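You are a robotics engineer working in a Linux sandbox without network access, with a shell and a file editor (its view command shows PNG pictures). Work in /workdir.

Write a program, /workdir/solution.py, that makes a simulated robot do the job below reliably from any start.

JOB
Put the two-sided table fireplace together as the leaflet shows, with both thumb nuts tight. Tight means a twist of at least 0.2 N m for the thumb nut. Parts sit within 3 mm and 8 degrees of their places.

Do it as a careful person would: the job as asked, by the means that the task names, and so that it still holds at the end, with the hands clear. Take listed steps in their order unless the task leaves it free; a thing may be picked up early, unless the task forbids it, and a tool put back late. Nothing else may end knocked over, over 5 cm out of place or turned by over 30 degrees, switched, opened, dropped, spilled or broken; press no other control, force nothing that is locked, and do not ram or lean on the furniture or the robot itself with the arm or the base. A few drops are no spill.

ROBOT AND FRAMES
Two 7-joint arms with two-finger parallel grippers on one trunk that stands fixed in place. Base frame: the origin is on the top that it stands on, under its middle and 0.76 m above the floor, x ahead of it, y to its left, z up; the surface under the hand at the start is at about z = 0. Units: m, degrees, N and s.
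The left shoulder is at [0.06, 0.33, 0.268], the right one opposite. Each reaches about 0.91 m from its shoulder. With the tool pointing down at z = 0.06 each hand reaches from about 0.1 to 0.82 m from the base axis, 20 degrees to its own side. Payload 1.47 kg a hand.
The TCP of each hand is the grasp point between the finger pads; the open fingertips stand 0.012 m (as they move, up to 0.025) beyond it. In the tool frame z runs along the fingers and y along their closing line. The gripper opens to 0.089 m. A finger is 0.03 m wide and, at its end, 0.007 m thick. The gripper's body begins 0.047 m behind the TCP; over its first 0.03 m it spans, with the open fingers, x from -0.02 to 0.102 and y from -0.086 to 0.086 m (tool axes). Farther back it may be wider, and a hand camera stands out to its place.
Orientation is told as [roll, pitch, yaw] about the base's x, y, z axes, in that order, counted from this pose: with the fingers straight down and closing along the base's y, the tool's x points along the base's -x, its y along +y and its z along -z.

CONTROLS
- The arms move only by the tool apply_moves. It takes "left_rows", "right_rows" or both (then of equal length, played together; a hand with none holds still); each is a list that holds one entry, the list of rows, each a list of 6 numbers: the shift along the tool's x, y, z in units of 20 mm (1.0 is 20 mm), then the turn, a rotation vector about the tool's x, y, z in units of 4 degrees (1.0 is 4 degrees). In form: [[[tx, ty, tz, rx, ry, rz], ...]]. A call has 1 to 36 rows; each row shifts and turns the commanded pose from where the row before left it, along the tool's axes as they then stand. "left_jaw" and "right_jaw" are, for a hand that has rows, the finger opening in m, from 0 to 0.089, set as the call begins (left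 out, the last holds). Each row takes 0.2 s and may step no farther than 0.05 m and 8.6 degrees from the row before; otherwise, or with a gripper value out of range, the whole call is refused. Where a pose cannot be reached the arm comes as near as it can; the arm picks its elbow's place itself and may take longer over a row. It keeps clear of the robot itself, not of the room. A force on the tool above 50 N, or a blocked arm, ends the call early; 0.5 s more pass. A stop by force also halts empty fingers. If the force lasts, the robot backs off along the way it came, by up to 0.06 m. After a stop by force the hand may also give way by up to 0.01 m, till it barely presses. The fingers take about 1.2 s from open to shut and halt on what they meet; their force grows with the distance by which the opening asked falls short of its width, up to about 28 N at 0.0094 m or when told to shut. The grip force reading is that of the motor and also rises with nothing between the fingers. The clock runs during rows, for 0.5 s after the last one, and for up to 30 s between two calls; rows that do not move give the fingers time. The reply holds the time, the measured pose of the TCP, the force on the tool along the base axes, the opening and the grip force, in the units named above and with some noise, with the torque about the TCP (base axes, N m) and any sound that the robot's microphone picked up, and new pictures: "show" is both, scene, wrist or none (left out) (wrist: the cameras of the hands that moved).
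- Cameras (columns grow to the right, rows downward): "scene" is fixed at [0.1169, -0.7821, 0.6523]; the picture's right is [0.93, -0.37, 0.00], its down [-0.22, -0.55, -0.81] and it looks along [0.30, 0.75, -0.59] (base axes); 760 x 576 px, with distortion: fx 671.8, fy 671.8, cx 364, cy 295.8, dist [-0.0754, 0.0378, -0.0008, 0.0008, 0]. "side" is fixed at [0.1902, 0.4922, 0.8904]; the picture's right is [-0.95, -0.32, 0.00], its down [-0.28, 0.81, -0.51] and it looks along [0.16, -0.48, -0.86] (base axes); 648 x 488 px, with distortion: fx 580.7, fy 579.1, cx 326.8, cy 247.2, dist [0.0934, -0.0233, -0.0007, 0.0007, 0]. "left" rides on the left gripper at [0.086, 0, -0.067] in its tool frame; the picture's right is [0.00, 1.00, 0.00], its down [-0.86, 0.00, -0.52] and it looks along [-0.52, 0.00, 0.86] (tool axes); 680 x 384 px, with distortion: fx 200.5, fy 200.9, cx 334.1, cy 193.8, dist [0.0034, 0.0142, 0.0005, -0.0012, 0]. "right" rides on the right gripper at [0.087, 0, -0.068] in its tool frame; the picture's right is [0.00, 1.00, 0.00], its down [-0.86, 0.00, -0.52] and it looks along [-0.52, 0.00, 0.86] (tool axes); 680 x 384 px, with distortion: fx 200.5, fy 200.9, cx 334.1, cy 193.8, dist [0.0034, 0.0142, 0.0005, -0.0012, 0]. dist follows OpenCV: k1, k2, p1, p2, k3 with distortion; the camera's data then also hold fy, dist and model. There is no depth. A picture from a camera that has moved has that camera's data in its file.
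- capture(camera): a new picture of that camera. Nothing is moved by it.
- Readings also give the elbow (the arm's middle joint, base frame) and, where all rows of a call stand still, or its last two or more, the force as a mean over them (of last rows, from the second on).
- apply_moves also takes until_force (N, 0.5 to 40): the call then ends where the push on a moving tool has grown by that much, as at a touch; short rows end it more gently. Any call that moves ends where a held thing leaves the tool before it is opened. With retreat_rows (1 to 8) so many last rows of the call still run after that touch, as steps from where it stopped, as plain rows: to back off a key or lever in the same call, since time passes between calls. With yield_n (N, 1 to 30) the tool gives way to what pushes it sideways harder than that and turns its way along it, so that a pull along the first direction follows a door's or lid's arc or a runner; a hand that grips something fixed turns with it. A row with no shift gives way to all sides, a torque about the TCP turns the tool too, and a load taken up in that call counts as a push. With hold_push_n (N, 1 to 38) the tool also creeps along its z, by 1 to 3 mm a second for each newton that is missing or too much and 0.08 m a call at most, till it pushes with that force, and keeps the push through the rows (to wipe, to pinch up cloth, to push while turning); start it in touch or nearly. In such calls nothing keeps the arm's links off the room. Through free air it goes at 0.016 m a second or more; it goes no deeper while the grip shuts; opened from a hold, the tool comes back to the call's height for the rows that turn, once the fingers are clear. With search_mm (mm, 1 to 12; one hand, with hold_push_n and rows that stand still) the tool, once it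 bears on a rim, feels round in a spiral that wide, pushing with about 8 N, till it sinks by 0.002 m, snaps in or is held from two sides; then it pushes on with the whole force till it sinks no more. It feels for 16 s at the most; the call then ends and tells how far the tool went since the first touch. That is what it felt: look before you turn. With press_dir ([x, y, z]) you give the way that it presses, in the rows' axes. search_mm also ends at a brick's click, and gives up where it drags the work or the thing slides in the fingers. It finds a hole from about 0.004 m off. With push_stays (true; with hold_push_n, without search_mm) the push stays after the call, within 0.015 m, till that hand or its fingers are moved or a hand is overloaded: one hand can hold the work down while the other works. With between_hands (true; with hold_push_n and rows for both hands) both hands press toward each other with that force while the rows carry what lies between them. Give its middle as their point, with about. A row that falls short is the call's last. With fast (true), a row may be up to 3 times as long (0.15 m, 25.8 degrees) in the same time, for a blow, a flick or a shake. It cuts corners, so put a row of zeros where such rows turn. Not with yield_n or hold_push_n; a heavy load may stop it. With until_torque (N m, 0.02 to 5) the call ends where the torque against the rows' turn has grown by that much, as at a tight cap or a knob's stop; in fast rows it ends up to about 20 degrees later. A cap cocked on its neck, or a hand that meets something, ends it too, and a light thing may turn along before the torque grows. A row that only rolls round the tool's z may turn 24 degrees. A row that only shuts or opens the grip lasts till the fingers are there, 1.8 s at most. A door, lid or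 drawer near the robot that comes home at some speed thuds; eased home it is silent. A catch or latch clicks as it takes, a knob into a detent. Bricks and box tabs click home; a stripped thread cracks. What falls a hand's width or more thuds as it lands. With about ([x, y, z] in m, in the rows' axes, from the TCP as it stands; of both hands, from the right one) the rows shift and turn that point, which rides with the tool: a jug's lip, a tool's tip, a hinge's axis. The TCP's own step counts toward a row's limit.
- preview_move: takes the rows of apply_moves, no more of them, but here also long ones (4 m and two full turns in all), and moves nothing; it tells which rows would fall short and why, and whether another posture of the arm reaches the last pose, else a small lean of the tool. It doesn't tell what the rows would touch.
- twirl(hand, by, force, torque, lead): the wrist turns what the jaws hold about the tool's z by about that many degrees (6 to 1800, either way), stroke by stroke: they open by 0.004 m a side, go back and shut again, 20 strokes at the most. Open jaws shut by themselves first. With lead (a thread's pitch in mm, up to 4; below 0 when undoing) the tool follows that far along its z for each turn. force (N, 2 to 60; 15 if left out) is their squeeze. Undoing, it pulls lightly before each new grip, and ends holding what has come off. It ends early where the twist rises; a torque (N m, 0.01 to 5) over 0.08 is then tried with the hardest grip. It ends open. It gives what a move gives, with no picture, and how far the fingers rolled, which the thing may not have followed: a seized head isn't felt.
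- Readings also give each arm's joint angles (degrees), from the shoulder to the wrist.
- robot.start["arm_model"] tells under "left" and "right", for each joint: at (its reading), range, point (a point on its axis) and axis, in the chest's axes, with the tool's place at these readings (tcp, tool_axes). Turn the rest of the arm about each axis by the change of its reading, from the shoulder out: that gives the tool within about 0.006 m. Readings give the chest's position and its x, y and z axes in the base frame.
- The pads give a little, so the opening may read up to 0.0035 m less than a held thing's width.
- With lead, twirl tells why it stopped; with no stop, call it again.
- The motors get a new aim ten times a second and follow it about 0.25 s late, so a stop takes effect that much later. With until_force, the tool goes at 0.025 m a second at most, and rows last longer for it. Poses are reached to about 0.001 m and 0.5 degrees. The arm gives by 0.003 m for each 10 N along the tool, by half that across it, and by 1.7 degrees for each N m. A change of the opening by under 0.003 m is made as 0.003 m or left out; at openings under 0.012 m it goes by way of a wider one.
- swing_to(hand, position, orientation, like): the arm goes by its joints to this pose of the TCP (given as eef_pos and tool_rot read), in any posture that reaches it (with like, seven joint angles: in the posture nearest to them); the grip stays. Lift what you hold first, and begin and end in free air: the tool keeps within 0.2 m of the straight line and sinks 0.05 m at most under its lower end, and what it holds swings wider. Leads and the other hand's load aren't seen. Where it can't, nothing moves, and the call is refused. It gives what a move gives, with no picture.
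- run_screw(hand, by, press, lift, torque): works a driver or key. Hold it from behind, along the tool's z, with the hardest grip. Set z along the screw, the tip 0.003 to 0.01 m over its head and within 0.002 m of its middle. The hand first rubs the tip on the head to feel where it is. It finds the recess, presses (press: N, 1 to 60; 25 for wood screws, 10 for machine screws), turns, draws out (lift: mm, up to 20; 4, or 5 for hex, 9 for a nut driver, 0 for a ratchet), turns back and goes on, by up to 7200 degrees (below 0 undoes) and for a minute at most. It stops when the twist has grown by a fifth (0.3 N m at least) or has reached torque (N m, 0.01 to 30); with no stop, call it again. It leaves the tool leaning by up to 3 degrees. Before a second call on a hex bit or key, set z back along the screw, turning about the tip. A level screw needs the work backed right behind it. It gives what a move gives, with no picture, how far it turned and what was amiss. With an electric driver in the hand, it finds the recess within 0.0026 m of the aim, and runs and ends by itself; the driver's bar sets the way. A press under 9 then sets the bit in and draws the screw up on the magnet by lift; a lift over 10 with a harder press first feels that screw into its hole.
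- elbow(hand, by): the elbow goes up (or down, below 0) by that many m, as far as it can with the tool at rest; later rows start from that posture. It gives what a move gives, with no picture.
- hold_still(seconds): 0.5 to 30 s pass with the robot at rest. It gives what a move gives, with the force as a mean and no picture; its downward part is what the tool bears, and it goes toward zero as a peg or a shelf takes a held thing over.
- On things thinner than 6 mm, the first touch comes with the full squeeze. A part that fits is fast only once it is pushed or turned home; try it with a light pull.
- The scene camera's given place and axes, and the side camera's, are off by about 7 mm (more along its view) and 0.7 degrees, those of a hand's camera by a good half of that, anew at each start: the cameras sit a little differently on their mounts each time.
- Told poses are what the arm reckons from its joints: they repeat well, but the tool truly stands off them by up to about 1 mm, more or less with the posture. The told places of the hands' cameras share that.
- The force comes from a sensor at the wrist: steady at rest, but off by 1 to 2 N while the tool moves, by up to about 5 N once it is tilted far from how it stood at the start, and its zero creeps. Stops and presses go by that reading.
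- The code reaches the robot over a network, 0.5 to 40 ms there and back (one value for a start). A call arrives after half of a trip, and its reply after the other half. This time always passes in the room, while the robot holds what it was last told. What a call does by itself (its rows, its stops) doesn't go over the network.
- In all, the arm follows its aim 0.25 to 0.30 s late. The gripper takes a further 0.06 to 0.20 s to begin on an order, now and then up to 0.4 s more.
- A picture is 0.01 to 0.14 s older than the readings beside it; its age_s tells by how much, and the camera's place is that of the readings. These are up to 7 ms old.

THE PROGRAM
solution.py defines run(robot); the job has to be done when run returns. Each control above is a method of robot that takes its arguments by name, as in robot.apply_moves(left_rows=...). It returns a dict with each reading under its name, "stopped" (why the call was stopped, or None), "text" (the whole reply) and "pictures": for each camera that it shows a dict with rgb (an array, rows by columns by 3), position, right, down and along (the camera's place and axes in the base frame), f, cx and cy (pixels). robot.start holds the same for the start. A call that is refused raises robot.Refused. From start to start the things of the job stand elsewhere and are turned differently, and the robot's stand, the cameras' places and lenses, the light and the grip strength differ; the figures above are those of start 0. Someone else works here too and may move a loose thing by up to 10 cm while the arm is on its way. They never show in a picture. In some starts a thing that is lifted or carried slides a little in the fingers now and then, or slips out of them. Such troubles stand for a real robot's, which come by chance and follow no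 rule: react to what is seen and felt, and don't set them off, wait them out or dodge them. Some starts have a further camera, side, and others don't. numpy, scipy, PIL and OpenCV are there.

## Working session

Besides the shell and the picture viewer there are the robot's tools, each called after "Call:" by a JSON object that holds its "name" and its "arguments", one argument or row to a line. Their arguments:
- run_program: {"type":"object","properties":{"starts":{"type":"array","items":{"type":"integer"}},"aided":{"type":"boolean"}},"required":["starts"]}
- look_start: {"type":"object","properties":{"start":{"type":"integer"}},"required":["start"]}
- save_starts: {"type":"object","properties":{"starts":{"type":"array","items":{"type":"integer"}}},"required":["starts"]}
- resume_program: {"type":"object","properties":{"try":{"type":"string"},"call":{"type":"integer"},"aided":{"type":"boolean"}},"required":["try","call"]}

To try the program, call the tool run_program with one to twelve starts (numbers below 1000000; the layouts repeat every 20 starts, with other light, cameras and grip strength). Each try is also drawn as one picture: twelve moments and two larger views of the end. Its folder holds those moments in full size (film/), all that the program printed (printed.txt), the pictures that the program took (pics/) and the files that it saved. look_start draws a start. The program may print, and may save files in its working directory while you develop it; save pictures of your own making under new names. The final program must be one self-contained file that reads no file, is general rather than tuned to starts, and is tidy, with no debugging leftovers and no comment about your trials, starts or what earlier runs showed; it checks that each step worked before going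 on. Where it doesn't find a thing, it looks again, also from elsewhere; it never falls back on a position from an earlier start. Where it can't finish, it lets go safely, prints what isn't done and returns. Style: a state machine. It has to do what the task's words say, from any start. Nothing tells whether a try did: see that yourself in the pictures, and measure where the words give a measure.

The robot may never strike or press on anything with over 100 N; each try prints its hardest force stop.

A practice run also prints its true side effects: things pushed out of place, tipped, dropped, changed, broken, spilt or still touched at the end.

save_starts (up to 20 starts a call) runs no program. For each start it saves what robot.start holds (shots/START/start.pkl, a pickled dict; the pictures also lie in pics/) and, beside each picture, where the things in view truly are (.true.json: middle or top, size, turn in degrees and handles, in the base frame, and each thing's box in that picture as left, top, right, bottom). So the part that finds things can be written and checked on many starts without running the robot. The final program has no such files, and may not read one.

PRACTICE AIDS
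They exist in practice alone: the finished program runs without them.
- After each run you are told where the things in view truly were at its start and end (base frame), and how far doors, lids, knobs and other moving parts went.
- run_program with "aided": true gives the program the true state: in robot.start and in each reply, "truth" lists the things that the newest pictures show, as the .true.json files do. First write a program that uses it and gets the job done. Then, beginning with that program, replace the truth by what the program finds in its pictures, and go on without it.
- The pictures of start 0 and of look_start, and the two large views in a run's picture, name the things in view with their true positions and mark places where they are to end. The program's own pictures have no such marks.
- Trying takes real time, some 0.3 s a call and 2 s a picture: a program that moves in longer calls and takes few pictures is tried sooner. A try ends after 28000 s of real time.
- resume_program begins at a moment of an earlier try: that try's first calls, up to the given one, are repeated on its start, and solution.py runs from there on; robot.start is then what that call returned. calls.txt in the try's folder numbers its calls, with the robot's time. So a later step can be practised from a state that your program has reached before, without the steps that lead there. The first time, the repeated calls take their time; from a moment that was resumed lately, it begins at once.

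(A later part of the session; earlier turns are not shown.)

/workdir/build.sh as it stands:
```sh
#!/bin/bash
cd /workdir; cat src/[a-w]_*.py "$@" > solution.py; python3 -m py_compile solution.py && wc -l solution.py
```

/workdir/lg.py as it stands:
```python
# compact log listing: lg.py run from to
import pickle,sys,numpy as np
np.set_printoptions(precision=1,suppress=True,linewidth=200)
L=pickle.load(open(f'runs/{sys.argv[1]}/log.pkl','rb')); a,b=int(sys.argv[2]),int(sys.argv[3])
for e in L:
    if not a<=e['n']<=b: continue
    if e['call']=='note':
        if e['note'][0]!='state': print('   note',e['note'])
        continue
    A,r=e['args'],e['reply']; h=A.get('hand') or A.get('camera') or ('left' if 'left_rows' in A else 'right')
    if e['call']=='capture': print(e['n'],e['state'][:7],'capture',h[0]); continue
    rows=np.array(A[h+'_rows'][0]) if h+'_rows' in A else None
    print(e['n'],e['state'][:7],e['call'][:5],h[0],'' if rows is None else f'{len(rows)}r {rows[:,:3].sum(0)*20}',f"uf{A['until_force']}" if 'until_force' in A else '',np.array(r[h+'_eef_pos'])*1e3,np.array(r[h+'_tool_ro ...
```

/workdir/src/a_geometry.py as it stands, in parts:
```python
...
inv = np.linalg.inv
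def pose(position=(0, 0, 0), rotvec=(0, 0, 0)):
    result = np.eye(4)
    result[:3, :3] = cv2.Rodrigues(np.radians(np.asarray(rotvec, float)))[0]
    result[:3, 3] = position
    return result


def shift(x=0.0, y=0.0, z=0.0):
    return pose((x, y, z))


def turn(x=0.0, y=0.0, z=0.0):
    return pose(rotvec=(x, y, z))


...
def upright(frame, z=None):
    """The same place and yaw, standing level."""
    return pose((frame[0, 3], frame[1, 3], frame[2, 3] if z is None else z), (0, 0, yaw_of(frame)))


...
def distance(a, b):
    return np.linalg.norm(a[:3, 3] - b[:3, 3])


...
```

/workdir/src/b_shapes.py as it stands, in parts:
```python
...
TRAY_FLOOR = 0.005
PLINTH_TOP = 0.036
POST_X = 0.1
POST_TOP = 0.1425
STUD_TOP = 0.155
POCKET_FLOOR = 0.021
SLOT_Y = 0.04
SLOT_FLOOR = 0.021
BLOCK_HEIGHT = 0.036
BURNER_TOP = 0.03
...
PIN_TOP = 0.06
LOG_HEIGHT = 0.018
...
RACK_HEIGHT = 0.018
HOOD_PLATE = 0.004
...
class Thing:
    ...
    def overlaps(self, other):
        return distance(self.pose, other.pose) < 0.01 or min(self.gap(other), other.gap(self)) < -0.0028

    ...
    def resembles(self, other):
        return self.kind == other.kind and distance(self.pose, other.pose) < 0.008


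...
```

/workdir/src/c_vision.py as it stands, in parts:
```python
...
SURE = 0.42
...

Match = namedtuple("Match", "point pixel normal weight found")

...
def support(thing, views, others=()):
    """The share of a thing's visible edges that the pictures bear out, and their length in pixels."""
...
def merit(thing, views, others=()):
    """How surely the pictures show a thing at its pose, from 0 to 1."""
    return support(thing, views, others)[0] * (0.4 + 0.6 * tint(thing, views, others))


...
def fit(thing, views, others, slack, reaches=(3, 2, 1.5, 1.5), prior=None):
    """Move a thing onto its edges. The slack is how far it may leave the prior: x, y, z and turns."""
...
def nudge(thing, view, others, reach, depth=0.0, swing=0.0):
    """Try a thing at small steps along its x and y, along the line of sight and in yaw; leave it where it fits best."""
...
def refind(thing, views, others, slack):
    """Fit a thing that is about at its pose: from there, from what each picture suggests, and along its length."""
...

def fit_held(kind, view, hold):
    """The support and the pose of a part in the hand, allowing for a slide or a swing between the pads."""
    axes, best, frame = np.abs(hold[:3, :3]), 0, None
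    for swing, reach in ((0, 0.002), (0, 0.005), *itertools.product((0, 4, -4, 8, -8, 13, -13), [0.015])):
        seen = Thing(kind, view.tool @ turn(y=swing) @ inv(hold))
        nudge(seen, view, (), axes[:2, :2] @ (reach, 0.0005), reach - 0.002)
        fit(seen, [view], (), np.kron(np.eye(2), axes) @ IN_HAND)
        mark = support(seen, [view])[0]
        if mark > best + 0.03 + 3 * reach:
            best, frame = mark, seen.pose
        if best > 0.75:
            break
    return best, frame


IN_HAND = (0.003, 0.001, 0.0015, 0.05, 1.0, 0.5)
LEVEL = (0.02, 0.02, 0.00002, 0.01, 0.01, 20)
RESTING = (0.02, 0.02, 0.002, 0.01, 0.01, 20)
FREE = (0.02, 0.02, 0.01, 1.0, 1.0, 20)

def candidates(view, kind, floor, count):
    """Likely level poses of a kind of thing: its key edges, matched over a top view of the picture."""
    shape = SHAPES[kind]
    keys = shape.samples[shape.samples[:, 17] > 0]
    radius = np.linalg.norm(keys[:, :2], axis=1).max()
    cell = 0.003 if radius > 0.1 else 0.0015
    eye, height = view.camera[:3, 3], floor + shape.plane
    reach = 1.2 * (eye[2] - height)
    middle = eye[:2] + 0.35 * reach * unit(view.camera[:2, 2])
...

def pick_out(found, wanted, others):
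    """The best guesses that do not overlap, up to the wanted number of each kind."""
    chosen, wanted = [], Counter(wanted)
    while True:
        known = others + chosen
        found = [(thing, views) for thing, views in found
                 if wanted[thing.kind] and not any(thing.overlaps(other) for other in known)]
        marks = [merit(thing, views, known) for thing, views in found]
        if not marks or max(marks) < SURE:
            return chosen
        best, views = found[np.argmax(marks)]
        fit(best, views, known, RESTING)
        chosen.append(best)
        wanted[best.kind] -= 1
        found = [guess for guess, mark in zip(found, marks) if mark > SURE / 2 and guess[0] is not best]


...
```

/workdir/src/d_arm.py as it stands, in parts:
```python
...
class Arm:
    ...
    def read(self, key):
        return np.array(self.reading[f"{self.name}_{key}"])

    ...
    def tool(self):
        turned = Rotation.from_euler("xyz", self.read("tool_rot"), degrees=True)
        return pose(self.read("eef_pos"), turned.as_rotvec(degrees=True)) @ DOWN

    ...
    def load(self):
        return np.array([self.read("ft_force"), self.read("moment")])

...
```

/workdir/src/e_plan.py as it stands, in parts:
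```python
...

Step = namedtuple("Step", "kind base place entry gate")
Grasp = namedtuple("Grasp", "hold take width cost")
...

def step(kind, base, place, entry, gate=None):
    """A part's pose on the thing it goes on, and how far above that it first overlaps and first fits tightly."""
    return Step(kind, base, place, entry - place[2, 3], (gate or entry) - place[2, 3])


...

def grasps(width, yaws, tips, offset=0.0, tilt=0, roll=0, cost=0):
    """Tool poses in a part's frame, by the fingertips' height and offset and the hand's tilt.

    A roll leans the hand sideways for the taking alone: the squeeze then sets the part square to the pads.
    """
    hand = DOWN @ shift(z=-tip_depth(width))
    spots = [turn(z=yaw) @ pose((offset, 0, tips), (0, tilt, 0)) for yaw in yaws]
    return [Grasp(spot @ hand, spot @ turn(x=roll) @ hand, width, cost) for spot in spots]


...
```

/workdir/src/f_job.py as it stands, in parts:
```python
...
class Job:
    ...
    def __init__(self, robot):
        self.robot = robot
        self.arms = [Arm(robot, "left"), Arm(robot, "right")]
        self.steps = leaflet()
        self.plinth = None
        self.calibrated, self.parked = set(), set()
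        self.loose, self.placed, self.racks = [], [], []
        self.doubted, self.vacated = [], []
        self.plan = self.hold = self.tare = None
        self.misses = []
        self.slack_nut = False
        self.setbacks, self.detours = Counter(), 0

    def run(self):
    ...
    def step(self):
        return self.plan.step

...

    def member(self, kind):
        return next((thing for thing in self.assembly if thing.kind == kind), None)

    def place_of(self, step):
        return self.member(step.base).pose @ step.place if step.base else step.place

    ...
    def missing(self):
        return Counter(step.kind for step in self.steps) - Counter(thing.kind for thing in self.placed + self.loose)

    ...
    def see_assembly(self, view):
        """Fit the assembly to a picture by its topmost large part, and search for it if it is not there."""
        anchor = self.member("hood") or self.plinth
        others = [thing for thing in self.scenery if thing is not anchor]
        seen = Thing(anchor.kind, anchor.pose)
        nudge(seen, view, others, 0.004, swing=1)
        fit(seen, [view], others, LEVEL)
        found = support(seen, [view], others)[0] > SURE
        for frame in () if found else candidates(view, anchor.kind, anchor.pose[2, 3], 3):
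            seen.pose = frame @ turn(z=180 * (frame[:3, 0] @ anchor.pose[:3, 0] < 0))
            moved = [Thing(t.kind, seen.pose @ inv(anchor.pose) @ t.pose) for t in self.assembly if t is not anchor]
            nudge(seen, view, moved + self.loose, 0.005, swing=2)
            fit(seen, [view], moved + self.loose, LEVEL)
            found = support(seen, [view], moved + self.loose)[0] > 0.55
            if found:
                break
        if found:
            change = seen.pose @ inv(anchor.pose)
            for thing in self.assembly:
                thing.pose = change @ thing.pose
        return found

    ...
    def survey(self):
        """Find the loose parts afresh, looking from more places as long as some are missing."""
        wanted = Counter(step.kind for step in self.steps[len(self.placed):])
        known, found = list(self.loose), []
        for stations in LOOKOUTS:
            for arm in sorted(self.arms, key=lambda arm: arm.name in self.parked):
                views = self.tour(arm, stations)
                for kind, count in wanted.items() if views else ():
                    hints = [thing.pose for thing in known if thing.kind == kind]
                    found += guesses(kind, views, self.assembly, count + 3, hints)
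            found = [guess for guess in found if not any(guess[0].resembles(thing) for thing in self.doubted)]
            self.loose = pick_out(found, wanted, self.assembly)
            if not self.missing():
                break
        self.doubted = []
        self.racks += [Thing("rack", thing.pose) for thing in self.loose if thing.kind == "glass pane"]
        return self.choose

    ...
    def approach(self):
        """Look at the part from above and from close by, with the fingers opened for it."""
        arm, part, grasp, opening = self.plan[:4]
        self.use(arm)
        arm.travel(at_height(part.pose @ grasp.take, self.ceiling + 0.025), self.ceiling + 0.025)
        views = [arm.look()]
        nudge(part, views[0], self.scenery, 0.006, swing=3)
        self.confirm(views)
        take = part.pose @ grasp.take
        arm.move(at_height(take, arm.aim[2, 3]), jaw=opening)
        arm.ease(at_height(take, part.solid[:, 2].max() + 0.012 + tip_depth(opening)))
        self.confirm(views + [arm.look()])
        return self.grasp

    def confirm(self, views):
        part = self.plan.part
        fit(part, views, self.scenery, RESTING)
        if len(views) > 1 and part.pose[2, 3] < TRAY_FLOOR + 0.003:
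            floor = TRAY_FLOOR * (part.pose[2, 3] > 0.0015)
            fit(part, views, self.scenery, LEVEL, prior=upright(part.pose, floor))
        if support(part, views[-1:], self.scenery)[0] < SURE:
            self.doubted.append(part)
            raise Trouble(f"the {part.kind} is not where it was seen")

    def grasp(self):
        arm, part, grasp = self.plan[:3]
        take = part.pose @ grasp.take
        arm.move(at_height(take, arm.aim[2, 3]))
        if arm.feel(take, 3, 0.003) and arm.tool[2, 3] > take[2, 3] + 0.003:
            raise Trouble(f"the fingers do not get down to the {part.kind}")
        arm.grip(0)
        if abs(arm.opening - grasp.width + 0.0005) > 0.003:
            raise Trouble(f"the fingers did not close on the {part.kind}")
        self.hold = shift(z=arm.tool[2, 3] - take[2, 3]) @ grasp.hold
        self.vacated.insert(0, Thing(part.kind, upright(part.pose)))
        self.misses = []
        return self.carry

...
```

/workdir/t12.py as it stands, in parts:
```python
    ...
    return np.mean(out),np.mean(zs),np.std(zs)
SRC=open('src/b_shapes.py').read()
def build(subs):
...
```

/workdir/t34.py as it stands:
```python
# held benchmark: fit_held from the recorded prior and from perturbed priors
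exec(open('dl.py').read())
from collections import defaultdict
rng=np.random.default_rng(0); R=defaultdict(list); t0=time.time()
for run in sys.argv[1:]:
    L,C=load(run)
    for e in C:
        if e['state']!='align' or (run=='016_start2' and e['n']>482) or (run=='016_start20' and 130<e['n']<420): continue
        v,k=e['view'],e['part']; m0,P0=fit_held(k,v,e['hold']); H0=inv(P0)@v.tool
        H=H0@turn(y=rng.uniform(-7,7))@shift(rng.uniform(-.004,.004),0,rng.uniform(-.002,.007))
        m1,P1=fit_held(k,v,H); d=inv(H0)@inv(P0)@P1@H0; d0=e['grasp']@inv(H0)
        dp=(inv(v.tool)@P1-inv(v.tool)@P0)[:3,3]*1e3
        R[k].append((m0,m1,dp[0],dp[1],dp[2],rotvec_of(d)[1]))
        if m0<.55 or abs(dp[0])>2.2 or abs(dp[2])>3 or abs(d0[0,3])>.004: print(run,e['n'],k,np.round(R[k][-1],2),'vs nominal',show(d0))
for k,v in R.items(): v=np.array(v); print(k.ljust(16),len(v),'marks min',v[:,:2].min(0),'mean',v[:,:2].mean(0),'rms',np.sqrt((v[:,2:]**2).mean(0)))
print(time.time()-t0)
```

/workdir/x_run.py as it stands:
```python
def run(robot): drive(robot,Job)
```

```bash
cd /workdir && python3 - <<'E'
import re
def sub(f,a,b,n=1):
    s=open(f).read(); assert s.count(a)>=1,(f,a); open(f,'w').write(s.replace(a,b) if n==0 else s.replace(a,b,n))
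V='src/c_vision.py'; P='src/e_plan.py'; J='src/f_job.py'
s=open(V).read()
i=s.index('def fit_held'); j=s.index('def candidates')
s=s[:i]+'''def fit_held(kind, view, hold):
    """The support and the pose of a part in the hand: as it was gripped, or else slid or swung between the pads."""
    axes, best, frame = np.abs(hold[:3, :3]), 0, None
    slack, enough = (HANGING, 0.55) if kind in ("glass pane", "thumb nut") else (IN_HAND, 0.75)
    for swing, reach in ((0, 0.004), *itertools.product((0, 4, -4, 8, -8, 13, -13), [0.015])):
        gripped = view.tool @ turn(y=swing) @ inv(hold)
        seen = Thing(kind, gripped)
        nudge(seen, view, (), axes[:2, :2] @ (reach, 0.0005), reach - 0.002)
        fit(seen, [view], (), np.kron(np.eye(2), axes) @ slack, prior=gripped if reach < 0.01 else None)
        mark = support(seen, [view])[0]
        if mark > best + 0.03 + 3 * reach:
            best, frame = mark, seen.pose
        if best > enough:
            break
    return best, frame


'''+s[j:]
s=s.replace('''Match = namedtuple(''','''# How far a fit may move a thing: along x, y and z, and about them.
IN_HAND = (0.0003, 0.001, 0.003, 0.05, 1.0, 0.5)
HANGING = (0.0003, 0.001, 0.003, 0.05, 0.1, 0.5)
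LEVEL = (0.02, 0.02, 0.00002, 0.01, 0.01, 20)
RESTING = (0.02, 0.02, 0.002, 0.01, 0.01, 20)
FREE = (0.02, 0.02, 0.01, 1.0, 1.0, 20)

Match = namedtuple(''',1)
s=s.replace('''def pick_out(found, wanted, others):
    """The best guesses that do not overlap, up to the wanted number of each kind."""''','''def pick_out(found, wanted, others, doubted):
    """The best guesses that do not overlap, up to the wanted number of each kind; doubted ones count for less."""''')
s=s.replace('''        marks = [merit(thing, views, known) for thing, views in found]
''','''        marks = [merit(thing, views, known) * 0.8 ** sum(map(thing.resembles, doubted)) for thing, views in found]
''')
open(V,'w').write(s)
sub('src/b_shapes.py','''        return self.kind == other.kind and distance(self.pose, other.pose) < 0.008''','''        return self.kind == other.kind and self.overlaps(other)''')
sub(P,'Step = namedtuple("Step", "kind base place entry gate")','Step = namedtuple("Step", "kind final place entry gate")')
s=open(P).read()
i=s.index('def step(kind'); j=s.index('def grasps(')
s=s[:i]+'''def step(kind, place, entry, gate=None):
    """A part's pose on the plinth, and how far above that it first overlaps and first fits tightly."""
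    return Step(kind, True, place, entry - place[2, 3], (gate or entry) - place[2, 3])


def leaflet():
    steps = [step("burner", shift(z=POCKET_FLOOR), PLINTH_TOP)]
    for level, wood in enumerate(("brown log", "white log")):
        steps.append(step(wood, shift(z=POCKET_FLOOR + BURNER_TOP + level * LOG_HEIGHT), POCKET_FLOOR + PIN_TOP))
    for level, stone in enumerate(("sandstone block", "slate block", "sandstone block")):
        steps += [step(stone, pose((x, 0, PLINTH_TOP + level * BLOCK_HEIGHT), (0, 0, 90)), STUD_TOP, POST_TOP)
                  for x in (POST_X, -POST_X)]
    steps += [step("glass pane", shift(y=y, z=SLOT_FLOOR), PLINTH_TOP) for y in (SLOT_Y, -SLOT_Y)]
    hood = PLINTH_TOP + 3 * BLOCK_HEIGHT
    steps.append(step("hood", shift(z=hood), STUD_TOP))
    return steps + [step("thumb nut", shift(x=x, z=hood + HOOD_PLATE), STUD_TOP) for x in (POST_X, -POST_X)]


def set_down(kind, place):
    """A step that is not in the leaflet: stand a part at a place, a pane in its rack."""
    return Step(kind, False, place, *[RACK_HEIGHT * (kind == "glass pane")] * 2)


'''+s[j:]
open(P,'w').write(s)
sub(J,'''    def member(self, kind):
        return next((thing for thing in self.assembly if thing.kind == kind), None)

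''','')
sub(J,'return self.member(step.base).pose @ step.place if step.base else step.place','return self.plinth.pose @ step.place if step.final else step.place')
sub(J,'anchor = self.member("hood") or self.plinth','anchor = next((thing for thing in self.placed if thing.kind == "hood"), self.plinth)')
sub(J,'''            found = [guess for guess in found if not any(guess[0].resembles(thing) for thing in self.doubted)]
            self.loose = pick_out(found, wanted, self.assembly)
            if not self.missing():
                break
        self.doubted = []
''','''            self.loose = pick_out(found, wanted, self.assembly, self.doubted)
            if not self.missing():
                break
''')
sub(J,'''        nudge(part, views[0], self.scenery, 0.006, swing=3)
''','')
sub(J,'''        fit(part, views, self.scenery, RESTING)
        if len(views) > 1 and part.pose[2, 3] < TRAY_FLOOR + 0.003:
            floor = TRAY_FLOOR * (part.pose[2, 3] > 0.0015)
            fit(part, views, self.scenery, LEVEL, prior=upright(part.pose, floor))
        if support(part, views[-1:], self.scenery)[0] < SURE:
''','''        mark = refind(part, views, self.scenery, RESTING)
        if len(views) > 1 and part.pose[2, 3] < 2 * TRAY_FLOOR:
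            floor = TRAY_FLOOR * (part.pose[2, 3] > TRAY_FLOOR / 2)
            fit(part, views, self.scenery, LEVEL, prior=upright(part.pose, floor))
        if mark < 0.35 + 0.1 * len(views) or support(part, views[-1:], self.scenery)[0] < SURE:
''')
sub(J,'self.hold = shift(z=arm.tool[2, 3] - take[2, 3]) @ grasp.hold','self.hold = grasp.hold @ pose((inv(take) @ arm.tool)[:3, 3] * (1, 0, 1))')
sub(J,'self.setbacks, self.detours = Counter(), 0\n        return self.choose','self.setbacks, self.detours, self.doubted = Counter(), 0, []\n        return self.choose')
E
grep -n "base" src/f_job.py; python3 - <<'E'
import json,glob
for s in (0,1,2):
    T=json.load(open(glob.glob(f'/workdir/shots/{s}/pics/*scene.true.json')[0]))
    T=T if isinstance(T,list) else T.get('things',T)
    print([(t['name'],t['foot_top_z']) for t in T if 'pane' in t['name'] or 'rack' in t['name'] or 'hood' in t['name']])
E
cat t35.py | head -40
```

```text
314:        if step.base:
317:            fit(self.member(step.base), views, self.scenery, LEVEL)
319:        if step.base and clearance(self.poised(0), arm.opening, around) < -0.002:
325:        if step.base:
326:            fit(self.member(step.base), views, self.scenery, LEVEL)
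406:        threaded = self.step.base and part.kind == "thumb nut"
408:        if self.step.base:
437:        if not self.step.base:
469:        if self.setbacks[arm, id(grasp)] % 3 == 0 and self.step.base:
[('glass pane', [0.005, 0.126]), ('glass pane', [0.005, 0.126]), ('fireplace hood', [0.005, 0.053])]
[('glass pane', [0.005, 0.126]), ('glass pane', [0.005, 0.126]), ('fireplace hood', [0.005, 0.053])]
[('glass pane', [0.005, 0.126]), ('glass pane', [0.005, 0.126]), ('fireplace hood', [0.005, 0.053])]
# collect insertions: views, priors, final tool pose -> v/ins.pkl
exec(open('dl.py').read())
out=[]; ST=leaflet()
for run in sys.argv[1:]:
    L,C=load(run); grasp=None; al=[]; dabs=0
    for i,e in enumerate(L):
        if e['call']=='note':
            if e['note'][1]=='carry' and L[i-1]['state']=='grasp': h=e['note'][2][0]; grasp=tool_of(L[i-1]['reply'],h); al=[]; dabs=0; fresh=True
            if e['note'][1]=='recover': fresh=False
            if e['note'][1]=='release' and fresh and len(al)==2 and e['step']<14 and dabs:
                last=[x for x in L[:i] if x['call']!='note'][-1]; a,b=al; nxt=[c for c in C if c['n']>e['n']]
                part=min((t for t in a['T'] if t.kind==a['part']),key=lambda t:np.linalg.norm(t.pose[:2,3]-grasp[:2,3]))
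                if nxt: out.append(dict(run=run,n=b['n'],kind=a['part'],step=e['step'],views=[(x['reply']['pictures'][x['hand']],x['tool'],x['opening'],x['mount'],x['grey']) for x in al],hold0=a['hold'],nominal=a['grasp'],grasp=grasp,part=part.pose,hold=e['note'][3],final=tool_of(last['reply'],h),plinth=nxt[0]['T'][0].pose,things=b['things'],dabs=dabs,first=first))
        elif e['call']=='capture' and e['state']=='align': al.append(e)
        elif e['state'] in('enter','start_thread') and e['call']=='apply_moves' and 'until_force' in e['args'] and e['args']['until_force']!=4 and e['args']['until_force']!=5:
            if not dabs: first=tool_of(e['reply'],h)
            dabs+=1
pickle.dump(out,open('v/ins.pkl','wb')); print(len(out))
```

```bash
cd /workdir && sed -i 's/fit(self.member(step.base), views/fit(self.plinth, views/; s/step\.base/step.final/g' src/f_job.py && grep -n "base\b" src/*.py | head; ./build.sh x_rec.py x_run.py
sed -i 's/(st.place if st.base==.plinth. else shift(z=POCKET_FLOOR)@st.place)/st.place/' t36.py; timeout 500 python3 t34.py 016_start8 016_start1 2>&1 | tail -20
```

```text
src/a_geometry.py:5:Lengths are in metres, angles in degrees, poses are 4 x 4 matrices in the base frame.
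src/d_arm.py:85:        """Whether the hand can take a pose, clear of the other arm's base, and come down to it from a height."""
1642 solution.py
016_start8 355 glass pane [ 0.7   0.76  5.92 -0.09 -0.25  2.64] vs nominal [-0.5, -0.1, -0.5, 0.0, -0.16, 0.12]
016_start8 359 glass pane [ 0.85  0.92 -8.74 -0.   -0.37 -4.06] vs nominal [0.2, -0.0, -4.2, 0.0, -0.18, -0.04]
016_start8 403 glass pane [0.79 0.85 3.38 0.23 2.46 1.72] vs nominal [-0.4, -0.3, 1.9, 0.0, -0.12, 0.04]
016_start8 439 glass pane [ 0.89  0.75  9.19 -0.02 -3.06  3.85] vs nominal [2.0, -0.1, -2.2, -0.0, -0.81, -0.11]
016_start8 443 glass pane [ 0.75  0.74 12.08  0.09  1.66  5.55] vs nominal [3.4, -0.1, -2.9, 0.0, -1.38, -0.14]
016_start8 509 thumb nut [ 0.84  0.63 -2.93 -0.    0.97 -6.28] vs nominal [0.4, -0.1, 0.9, 0.0, 0.01, -0.0]
016_start8 564 thumb nut [ 0.83  0.71 -7.37  0.09  5.88 -5.97] vs nominal [3.1, 2.3, -0.3, -0.35, -0.4, 0.0]
016_start8 568 thumb nut [ 0.87  0.78 -5.34  0.06  4.22 -5.06] vs nominal [4.1, 3.2, 1.0, -0.04, -0.61, 0.0]
burner           4 marks min [0.73 0.67] mean [0.78 0.76] rms [1.16 0.05 0.21 1.9 ]
brown log        4 marks min [0.7  0.66] mean [0.77 0.75] rms [0.19 0.11 0.4  0.87]
white log        2 marks min [0.84 0.82] mean [0.84 0.83] rms [0.67 0.06 0.66 0.84]
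sandstone block  8 marks min [0.73 0.68] mean [0.77 0.76] rms [0.19 0.06 0.27 0.68]
slate block      4 marks min [0.69 0.65] mean [0.7  0.68] rms [0.9  0.05 0.86 2.57]
glass pane       6 marks min [0.7  0.73] mean [0.79 0.79] rms [7.71 0.11 1.9  3.49]
hood             2 marks min [0.77 0.78] mean [0.78 0.78] rms [0.04 0.02 0.03 0.03]
thumb nut        6 marks min [0.71 0.63] mean [0.8  0.72] rms [3.91 0.05 3.02 4.81]
15.375354051589966
```

Call:
{"name": "run_program", "arguments": {
  "starts": [9,13,14,15,2]
}}

```text
start 9: the program ran to its end; ended at 1508 s after 675 calls; force stops 0; side effects: none; picture: runs/017_start9/film.png
truly, at the start (base frame, m): burner middle [0.408, 0.233, 0.035], turned -88.0 degrees; brown log middle [0.466, 0.233, 0.014], turned -92.0 degrees; white log middle [0.245, -0.22, 0.014], turned 0.0 degrees; sandstone block middle [0.21, 0.281, 0.023], turned -2.0 degrees; sandstone block middle [0.35, 0.185, 0.023], turned -1.0 degrees; slate block middle [0.21, 0.185, 0.023], turned 0.0 degrees; slate block middle [0.273, 0.274, 0.023], turned 92.0 degrees; sandstone block middle [0.35, 0.281, 0.023], turned 2.0 degrees; sandstone block middle [0.28, 0.185, 0.023], turned 3.0 degrees; glass pane middle [0.415, -0.215, 0.066], turned 0.0 degrees; glass pane middle [0.415, -0.257, 0.066], turned 0.0 degrees; fireplace hood middle [0.34, -0.355, 0.029], turned 0.0 degrees; thumb nut middle [0.212, -0.269, 0.013], turned 90.0 degrees; thumb nut middle [0.282, -0.269, 0.013], turned 90.0 degrees; leaflet middle [0.615, -0.046, 0.133], turned -90.0 degrees; fireplace plinth middle [0.37, -0.035, 0.078], turned -90.0 degrees
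truly, at the end (base frame, m): burner middle [0.371, -0.035, 0.05], turned -90.0 degrees; brown log middle [0.371, -0.034, 0.059], turned -90.0 degrees; white log middle [0.371, -0.035, 0.077], turned -90.0 degrees; sandstone block middle [0.371, 0.065, 0.126], turned 90.0 degrees; sandstone block middle [0.37, -0.135, 0.054], turned 89.0 degrees; slate block middle [0.371, 0.065, 0.09], turned 91.0 degrees; slate block middle [0.371, -0.135, 0.09], turned 90.0 degrees; sandstone block middle [0.37, 0.065, 0.054], turned 90.0 degrees; sandstone block middle [0.37, -0.135, 0.126], turned 89.0 degrees; glass pane middle [0.33, -0.034, 0.081], turned -90.0 degrees; glass pane middle [0.41, -0.034, 0.081], turned -90.0 degrees; fireplace hood middle [0.37, -0.034, 0.168], turned -90.0 degrees; thumb nut middle [0.37, 0.065, 0.156], turned 114.0 degrees; thumb nut middle [0.37, -0.135, 0.156], turned -178.0 degrees; kettle lid middle [0.484, 0.446, 0.215], turned to -0.0 degrees (shut 0.0, open 82.0); water jug middle [0.24, 0.52, 0.105], turned 110.0 degrees
truly, parts that move: kettle lid turns from 0 (shut) to 82 (open) degrees: -0 at the start, -0 to -0 on the way, -0 at the end
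lower: the sandstone block binds on its way down
  [222] step 4
lower: the sandstone block binds on its way down
  [254] step 4
approach: the thumb nut is not where it was seen
  [617] step 13
The fireplace is put together and both nuts are tight.

start 13: the program ran to its end; ended at 1008 s after 552 calls; force stops 0; side effects: none; picture: runs/017_start13/film.png
truly, at the start (base frame, m): burner middle [0.408, 0.233, 0.035], turned -88.0 degrees; brown log middle [0.466, 0.233, 0.014], turned -92.0 degrees; white log middle [0.245, -0.22, 0.014], turned 0.0 degrees; sandstone block middle [0.21, 0.281, 0.023], turned -2.0 degrees; sandstone block middle [0.35, 0.185, 0.023], turned -1.0 degrees; slate block middle [0.21, 0.185, 0.023], turned 0.0 degrees; slate block middle [0.277, 0.296, 0.023], turned 98.0 degrees; sandstone block middle [0.35, 0.281, 0.023], turned 2.0 degrees; sandstone block middle [0.28, 0.185, 0.023], turned 3.0 degrees; glass pane middle [0.415, -0.216, 0.066], turned 0.0 degrees; glass pane middle [0.415, -0.258, 0.066], turned 0.0 degrees; fireplace hood middle [0.34, -0.355, 0.029], turned 0.0 degrees; thumb nut middle [0.212, -0.269, 0.013], turned 90.0 degrees; thumb nut middle [0.282, -0.269, 0.013], turned 90.0 degrees; kettle lid middle [0.484, 0.446, 0.215], turned to -0.0 degrees (shut 0.0, open 82.0); leaflet middle [0.614, -0.057, 0.133], turned -91.0 degrees
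truly, at the end (base frame, m): burner middle [0.37, -0.035, 0.05], turned -90.0 degrees; brown log middle [0.37, -0.034, 0.059], turned -90.0 degrees; white log middle [0.371, -0.035, 0.077], turned -90.0 degrees; sandstone block middle [0.37, 0.065, 0.126], turned 90.0 degrees; sandstone block middle [0.37, 0.065, 0.054], turned 90.0 degrees; slate block middle [0.371, 0.065, 0.09], turned 91.0 degrees; slate block middle [0.37, -0.135, 0.09], turned -90.0 degrees; sandstone block middle [0.371, -0.135, 0.054], turned 90.0 degrees; sandstone block middle [0.371, -0.135, 0.126], turned 90.0 degrees; glass pane middle [0.328, -0.034, 0.081], turned -90.0 degrees; glass pane middle [0.413, -0.034, 0.081], turned -90.0 degrees; fireplace hood middle [0.227, -0.035, 0.024], turned 90.0 degrees; thumb nut middle [0.212, -0.269, 0.013], turned 90.0 degrees; thumb nut middle [0.282, -0.269, 0.013], turned 90.0 degrees; kettle lid middle [0.484, 0.446, 0.215], turned to -0.0 degrees (shut 0.0, open 82.0); water jug middle [0.24, 0.52, 0.105], turned 110.0 degrees
truly, parts that move: kettle lid turns from 0 (shut) to 82 (open) degrees: -0 at the start, -0 to -0 on the way, -0 at the end
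align: the assembly is not where it was seen
  [451] step 11
align: the assembly is not where it was seen
  [454] step 11
align: the assembly is not where it was seen
  [457] step 11
align: the assembly is not where it was seen
  [484] step 11
align: the assembly is not where it was seen
  [487] step 11
align: the assembly is not where it was seen
  [490] step 11
align: the assembly is not where it was seen
  [543] step 11
align: the assembly is not where it was seen
Not done: place the hood, place the thumb nut, place the thumb nut

start 14: the program ran to its end; ended at 1397 s after 560 calls; force stops 0; side effects: none; picture: runs/017_start14/film.png
truly, at the start (base frame, m): burner middle [0.458, 0.233, 0.035], turned -88.0 degrees; brown log middle [0.516, 0.233, 0.014], turned -92.0 degrees; white log middle [0.295, -0.22, 0.014], turned 0.0 degrees; sandstone block middle [0.26, 0.281, 0.023], turned -2.0 degrees; sandstone block middle [0.4, 0.185, 0.023], turned -1.0 degrees; slate block middle [0.26, 0.185, 0.023], turned 0.0 degrees; slate block middle [0.33, 0.281, 0.023], turned 1.0 degrees; sandstone block middle [0.4, 0.281, 0.023], turned 2.0 degrees; sandstone block middle [0.33, 0.185, 0.023], turned 3.0 degrees; glass pane middle [0.465, -0.215, 0.066], turned 0.0 degrees; glass pane middle [0.465, -0.257, 0.066], turned 0.0 degrees; fireplace hood middle [0.39, -0.355, 0.029], turned 0.0 degrees; thumb nut middle [0.357, -0.265, 0.013], turned 166.0 degrees; thumb nut middle [0.305, -0.266, 0.013], turned -11.0 degrees; kettle lid middle [0.534, 0.446, 0.215], turned to -0.0 degrees (shut 0.0, open 82.0); fireplace plinth middle [0.42, -0.035, 0.078], turned -90.0 degrees
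truly, at the end (base frame, m): burner middle [0.42, -0.035, 0.05], turned -90.0 degrees; brown log middle [0.42, -0.035, 0.059], turned 90.0 degrees; white log middle [0.42, -0.034, 0.077], turned 89.0 degrees; sandstone block middle [0.42, 0.065, 0.126], turned 90.0 degrees; sandstone block middle [0.421, 0.065, 0.054], turned 90.0 degrees; slate block middle [0.42, -0.134, 0.09], turned 90.0 degrees; slate block middle [0.421, 0.065, 0.09], turned 89.0 degrees; sandstone block middle [0.42, -0.135, 0.054], turned 90.0 degrees; sandstone block middle [0.42, -0.135, 0.126], turned 90.0 degrees; glass pane middle [0.46, -0.034, 0.081], turned -90.0 degrees; glass pane middle [0.38, -0.034, 0.081], turned 90.0 degrees; fireplace hood middle [0.421, -0.035, 0.168], turned -90.0 degrees; thumb nut middle [0.42, -0.135, 0.156], turned -71.0 degrees; thumb nut middle [0.42, 0.065, 0.156], turned 128.0 degrees; kettle lid middle [0.534, 0.446, 0.215], turned to -0.0 degrees (shut 0.0, open 82.0); water jug middle [0.29, 0.52, 0.105], turned 110.0 degrees
truly, parts that move: kettle lid turns from 0 (shut) to 82 (open) degrees: -0 at the start, -0 to -0 on the way, -0 at the end
approach: the brown log is not where it was seen
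  [80] step 1
verify: the left hand met something on its way
  [230] step 5
The fireplace is put together and both nuts are tight.

start 15: the program ran to its end; ended at 1418 s after 579 calls; force stops 0; side effects: none; picture: runs/017_start15/film.png
truly, at the start (base frame, m): burner middle [0.408, 0.233, 0.035], turned -88.0 degrees; brown log middle [0.466, 0.195, 0.014], turned 100.0 degrees; white log middle [0.245, -0.22, 0.014], turned 0.0 degrees; sandstone block middle [0.21, 0.281, 0.023], turned -2.0 degrees; sandstone block middle [0.35, 0.185, 0.023], turned -1.0 degrees; slate block middle [0.21, 0.185, 0.023], turned 0.0 degrees; slate block middle [0.274, 0.307, 0.023], turned -178.0 degrees; sandstone block middle [0.337, 0.253, 0.023], turned 93.0 degrees; sandstone block middle [0.28, 0.185, 0.023], turned 3.0 degrees; glass pane middle [0.415, -0.215, 0.066], turned 0.0 degrees; glass pane middle [0.415, -0.257, 0.066], turned 0.0 degrees; fireplace hood middle [0.34, -0.355, 0.029], turned 0.0 degrees; thumb nut middle [0.212, -0.269, 0.013], turned 90.0 degrees; thumb nut middle [0.312, -0.277, 0.013], turned -17.0 degrees; kettle lid middle [0.484, 0.446, 0.215], turned to -0.0 degrees (shut 0.0, open 82.0); leaflet middle [0.605, -0.035, 0.133], turned -90.0 degrees
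truly, at the end (base frame, m): burner middle [0.37, -0.034, 0.05], turned -90.0 degrees; brown log middle [0.37, -0.035, 0.059], turned -90.0 degrees; white log middle [0.37, -0.034, 0.077], turned -90.0 degrees; sandstone block middle [0.37, 0.065, 0.126], turned 90.0 degrees; sandstone block middle [0.369, -0.135, 0.054], turned 90.0 degrees; slate block middle [0.37, 0.065, 0.09], turned 90.0 degrees; slate block middle [0.369, -0.135, 0.09], turned -90.0 degrees; sandstone block middle [0.37, -0.135, 0.126], turned 90.0 degrees; sandstone block middle [0.369, 0.065, 0.054], turned 90.0 degrees; glass pane middle [0.33, -0.035, 0.081], turned -90.0 degrees; glass pane middle [0.41, -0.035, 0.081], turned -90.0 degrees; fireplace hood middle [0.369, -0.034, 0.168], turned -90.0 degrees; thumb nut middle [0.37, 0.065, 0.156], turned 74.0 degrees; thumb nut middle [0.37, -0.135, 0.156], turned 23.0 degrees; kettle lid middle [0.484, 0.446, 0.215], turned to -0.0 degrees (shut 0.0, open 82.0); water jug middle [0.24, 0.52, 0.105], turned 110.0 degrees
truly, parts that move: kettle lid turns from 0 (shut) to 82 (open) degrees: -0 at the start, -0 to -0 on the way, -0 at the end
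approach: the brown log is not where it was seen
  [77] step 1
The fireplace is put together and both nuts are tight.

start 2: the program ran to its end; ended at 1417 s after 615 calls; force stops 0; side effects: none; picture: runs/017_start2/film.png
truly, at the start (base frame, m): burner middle [0.403, 0.226, 0.035], turned -89.0 degrees; brown log middle [0.461, 0.225, 0.014], turned -93.0 degrees; white log middle [0.245, -0.22, 0.014], turned 0.0 degrees; sandstone block middle [0.207, 0.279, 0.023], turned -3.0 degrees; sandstone block middle [0.343, 0.205, 0.023], turned 86.0 degrees; slate block middle [0.204, 0.183, 0.023], turned -1.0 degrees; slate block middle [0.277, 0.277, 0.023], turned 0.0 degrees; sandstone block middle [0.347, 0.276, 0.023], turned 1.0 degrees; sandstone block middle [0.274, 0.181, 0.023], turned 2.0 degrees; glass pane middle [0.415, -0.216, 0.066], turned 0.0 degrees; glass pane middle [0.415, -0.258, 0.066], turned 0.0 degrees; fireplace hood middle [0.34, -0.355, 0.029], turned 0.0 degrees; thumb nut middle [0.203, -0.279, 0.013], turned 112.0 degrees; thumb nut middle [0.278, -0.257, 0.013], turned -97.0 degrees; kettle lid middle [0.484, 0.446, 0.215], turned to -0.0 degrees (shut 0.0, open 82.0); fireplace plinth middle [0.37, -0.035, 0.078], turned -90.0 degrees
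truly, at the end (base frame, m): burner middle [0.371, -0.035, 0.05], turned -90.0 degrees; brown log middle [0.37, -0.036, 0.059], turned -90.0 degrees; white log middle [0.37, -0.035, 0.077], turned -90.0 degrees; sandstone block middle [0.37, 0.065, 0.126], turned 90.0 degrees; sandstone block middle [0.37, 0.065, 0.054], turned -90.0 degrees; slate block middle [0.371, 0.065, 0.09], turned 90.0 degrees; slate block middle [0.369, -0.134, 0.09], turned 90.0 degrees; sandstone block middle [0.37, -0.135, 0.054], turned 90.0 degrees; sandstone block middle [0.37, -0.135, 0.126], turned 90.0 degrees; glass pane middle [0.33, -0.034, 0.081], turned -90.0 degrees; glass pane middle [0.41, -0.034, 0.081], turned -90.0 degrees; fireplace hood middle [0.37, -0.035, 0.168], turned 90.0 degrees; thumb nut middle [0.37, 0.065, 0.156], turned 117.0 degrees; thumb nut middle [0.37, -0.135, 0.156], turned -39.0 degrees; water jug middle [0.24, 0.52, 0.105], turned 110.0 degrees; kettle middle [0.457, 0.453, 0.114], turned 165.0 degrees
truly, parts that move: kettle lid turns from 0 (shut) to 82 (open) degrees: -0 at the start, -0 to -0 on the way, -0 at the end
carry: the right hand did not get where it was sent (stopped in row 4 (right hand): the held thing left the tool; the commanded pose is now the measured one)
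  [466] step 11
The fireplace is put together and both nuts are tight.
```

```bash
cd /workdir
cat t28.py; python3 lg.py 017_start13 440 458 | cut -c1-170
```

```text
# t28.py run n... : overlay of known things on captures -> v/m.png
exec(open('dl.py').read())
L,C=load(sys.argv[1]); ims=[]
for n in map(int,sys.argv[2:]):
    e=min(C,key=lambda e:abs(e['n']-n)); im=draw(e['view'],e['T'],2,gain=1.1); cv2.putText(im,f"{e['n']} {e['state']}",(5,25),0,.8,(0,255,255),2); ims.append(im)
cv2.imwrite('v/m.png',np.vstack(ims))
440 approac apply r 1r [ 0.5 -0.3  0. ]  [ 340.7 -353.7  204.9] [  0.1  -0.1 -89.9] F [-0.2 -0.2 -0.1] w 48.0  
441 approac apply r 30r [  0.    0.  116.7] uf4 [ 340.9 -353.9   87.9] [  0.   -0.1 -89.9] F [-0.3 -0.4  0.3] w 48.0  
442 approac hold_ r   [ 340.9 -354.    88.1] [  0.1  -0.1 -89.9] F [ 0.  -0.5  0.2] w 48.0  
443 approac capture r
444 grasp apply r 1r [-0.6  0.1  0. ]  [ 340.2 -354.8   88.2] [  0.1   0.  -89.9] F [-0.3 -0.3  0.1] w 48.0  
445 grasp apply r 10r [ 0.   0.  27.2] uf3 [ 340.4 -355.1   61.2] [  0.   -0.1 -89.9] F [-0.1 -0.4  0.1] w 48.0  
446 grasp apply r 1r [0. 0. 0.]  [ 340.1 -355.1   61.1] [  0.   -0.1 -89.9] F [-1.4 -0.4  0.2] w 35.9  
447 carry apply r 4r [ -0.  -0. -20.]  [ 340.7 -354.8   81. ] [  0.1  -0.1 -89.9] F [-0.2 -0.2 -3.4] w 35.9 [ 320.3  -28.7 -119.1] 
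448 carry apply r 4r [  -0.    -0.  -155.1]  [ 340.  -354.8  236. ] [  0.    0.  -89.9] F [-0.4 -0.3 -3.2] w 35.9 [320.2 -29.5  35.9] 
449 carry swing r   [309.3 -33.9 236.6] [  -0.1   -0.2 -179.8] F [ 0.  -0.3 -3.4] w 35.9 [ -0.2 -59.8  36.5] 
450 align hold_ r   [308.9 -34.4 236.5] [  -0.1   -0.2 -179.8] F [-0.1 -0.3 -3.1] w 35.9 [  0.3 -60.2  36.4] 
451 align capture r
452 carry swing r   [309.  -34.4 235.3] [ -0.1  -0.2 179.7] F [ 0.  -0.3 -3.2] w 35.9 [  0.2 -60.3  35.7] 
453 align hold_ r   [309.1 -34.4 235.5] [ -0.1  -0.2 179.7] F [ 0.  -0.3 -3.4] w 35.9 [  0.2 -60.2  35.9] 
454 align capture r
455 carry swing r   [309.1 -34.3 235.4] [ -0.1  -0.2 179.7] F [ 0.  -0.2 -3.2] w 35.9 [  0.1 -60.2  35.8] 
456 align hold_ r   [309.1 -34.3 235.4] [ -0.1  -0.2 179.7] F [ 0.  -0.3 -3.2] w 35.9 [  0.1 -60.2  35.8] 
457 align capture r
458 carry swing r   [ 340.5 -415.4  235.4] [ -0.1  -0.3 -90.3] F [ 0.  -0.1 -3.1] w 35.9 [ -0.4 -60.8 174.8] 
```

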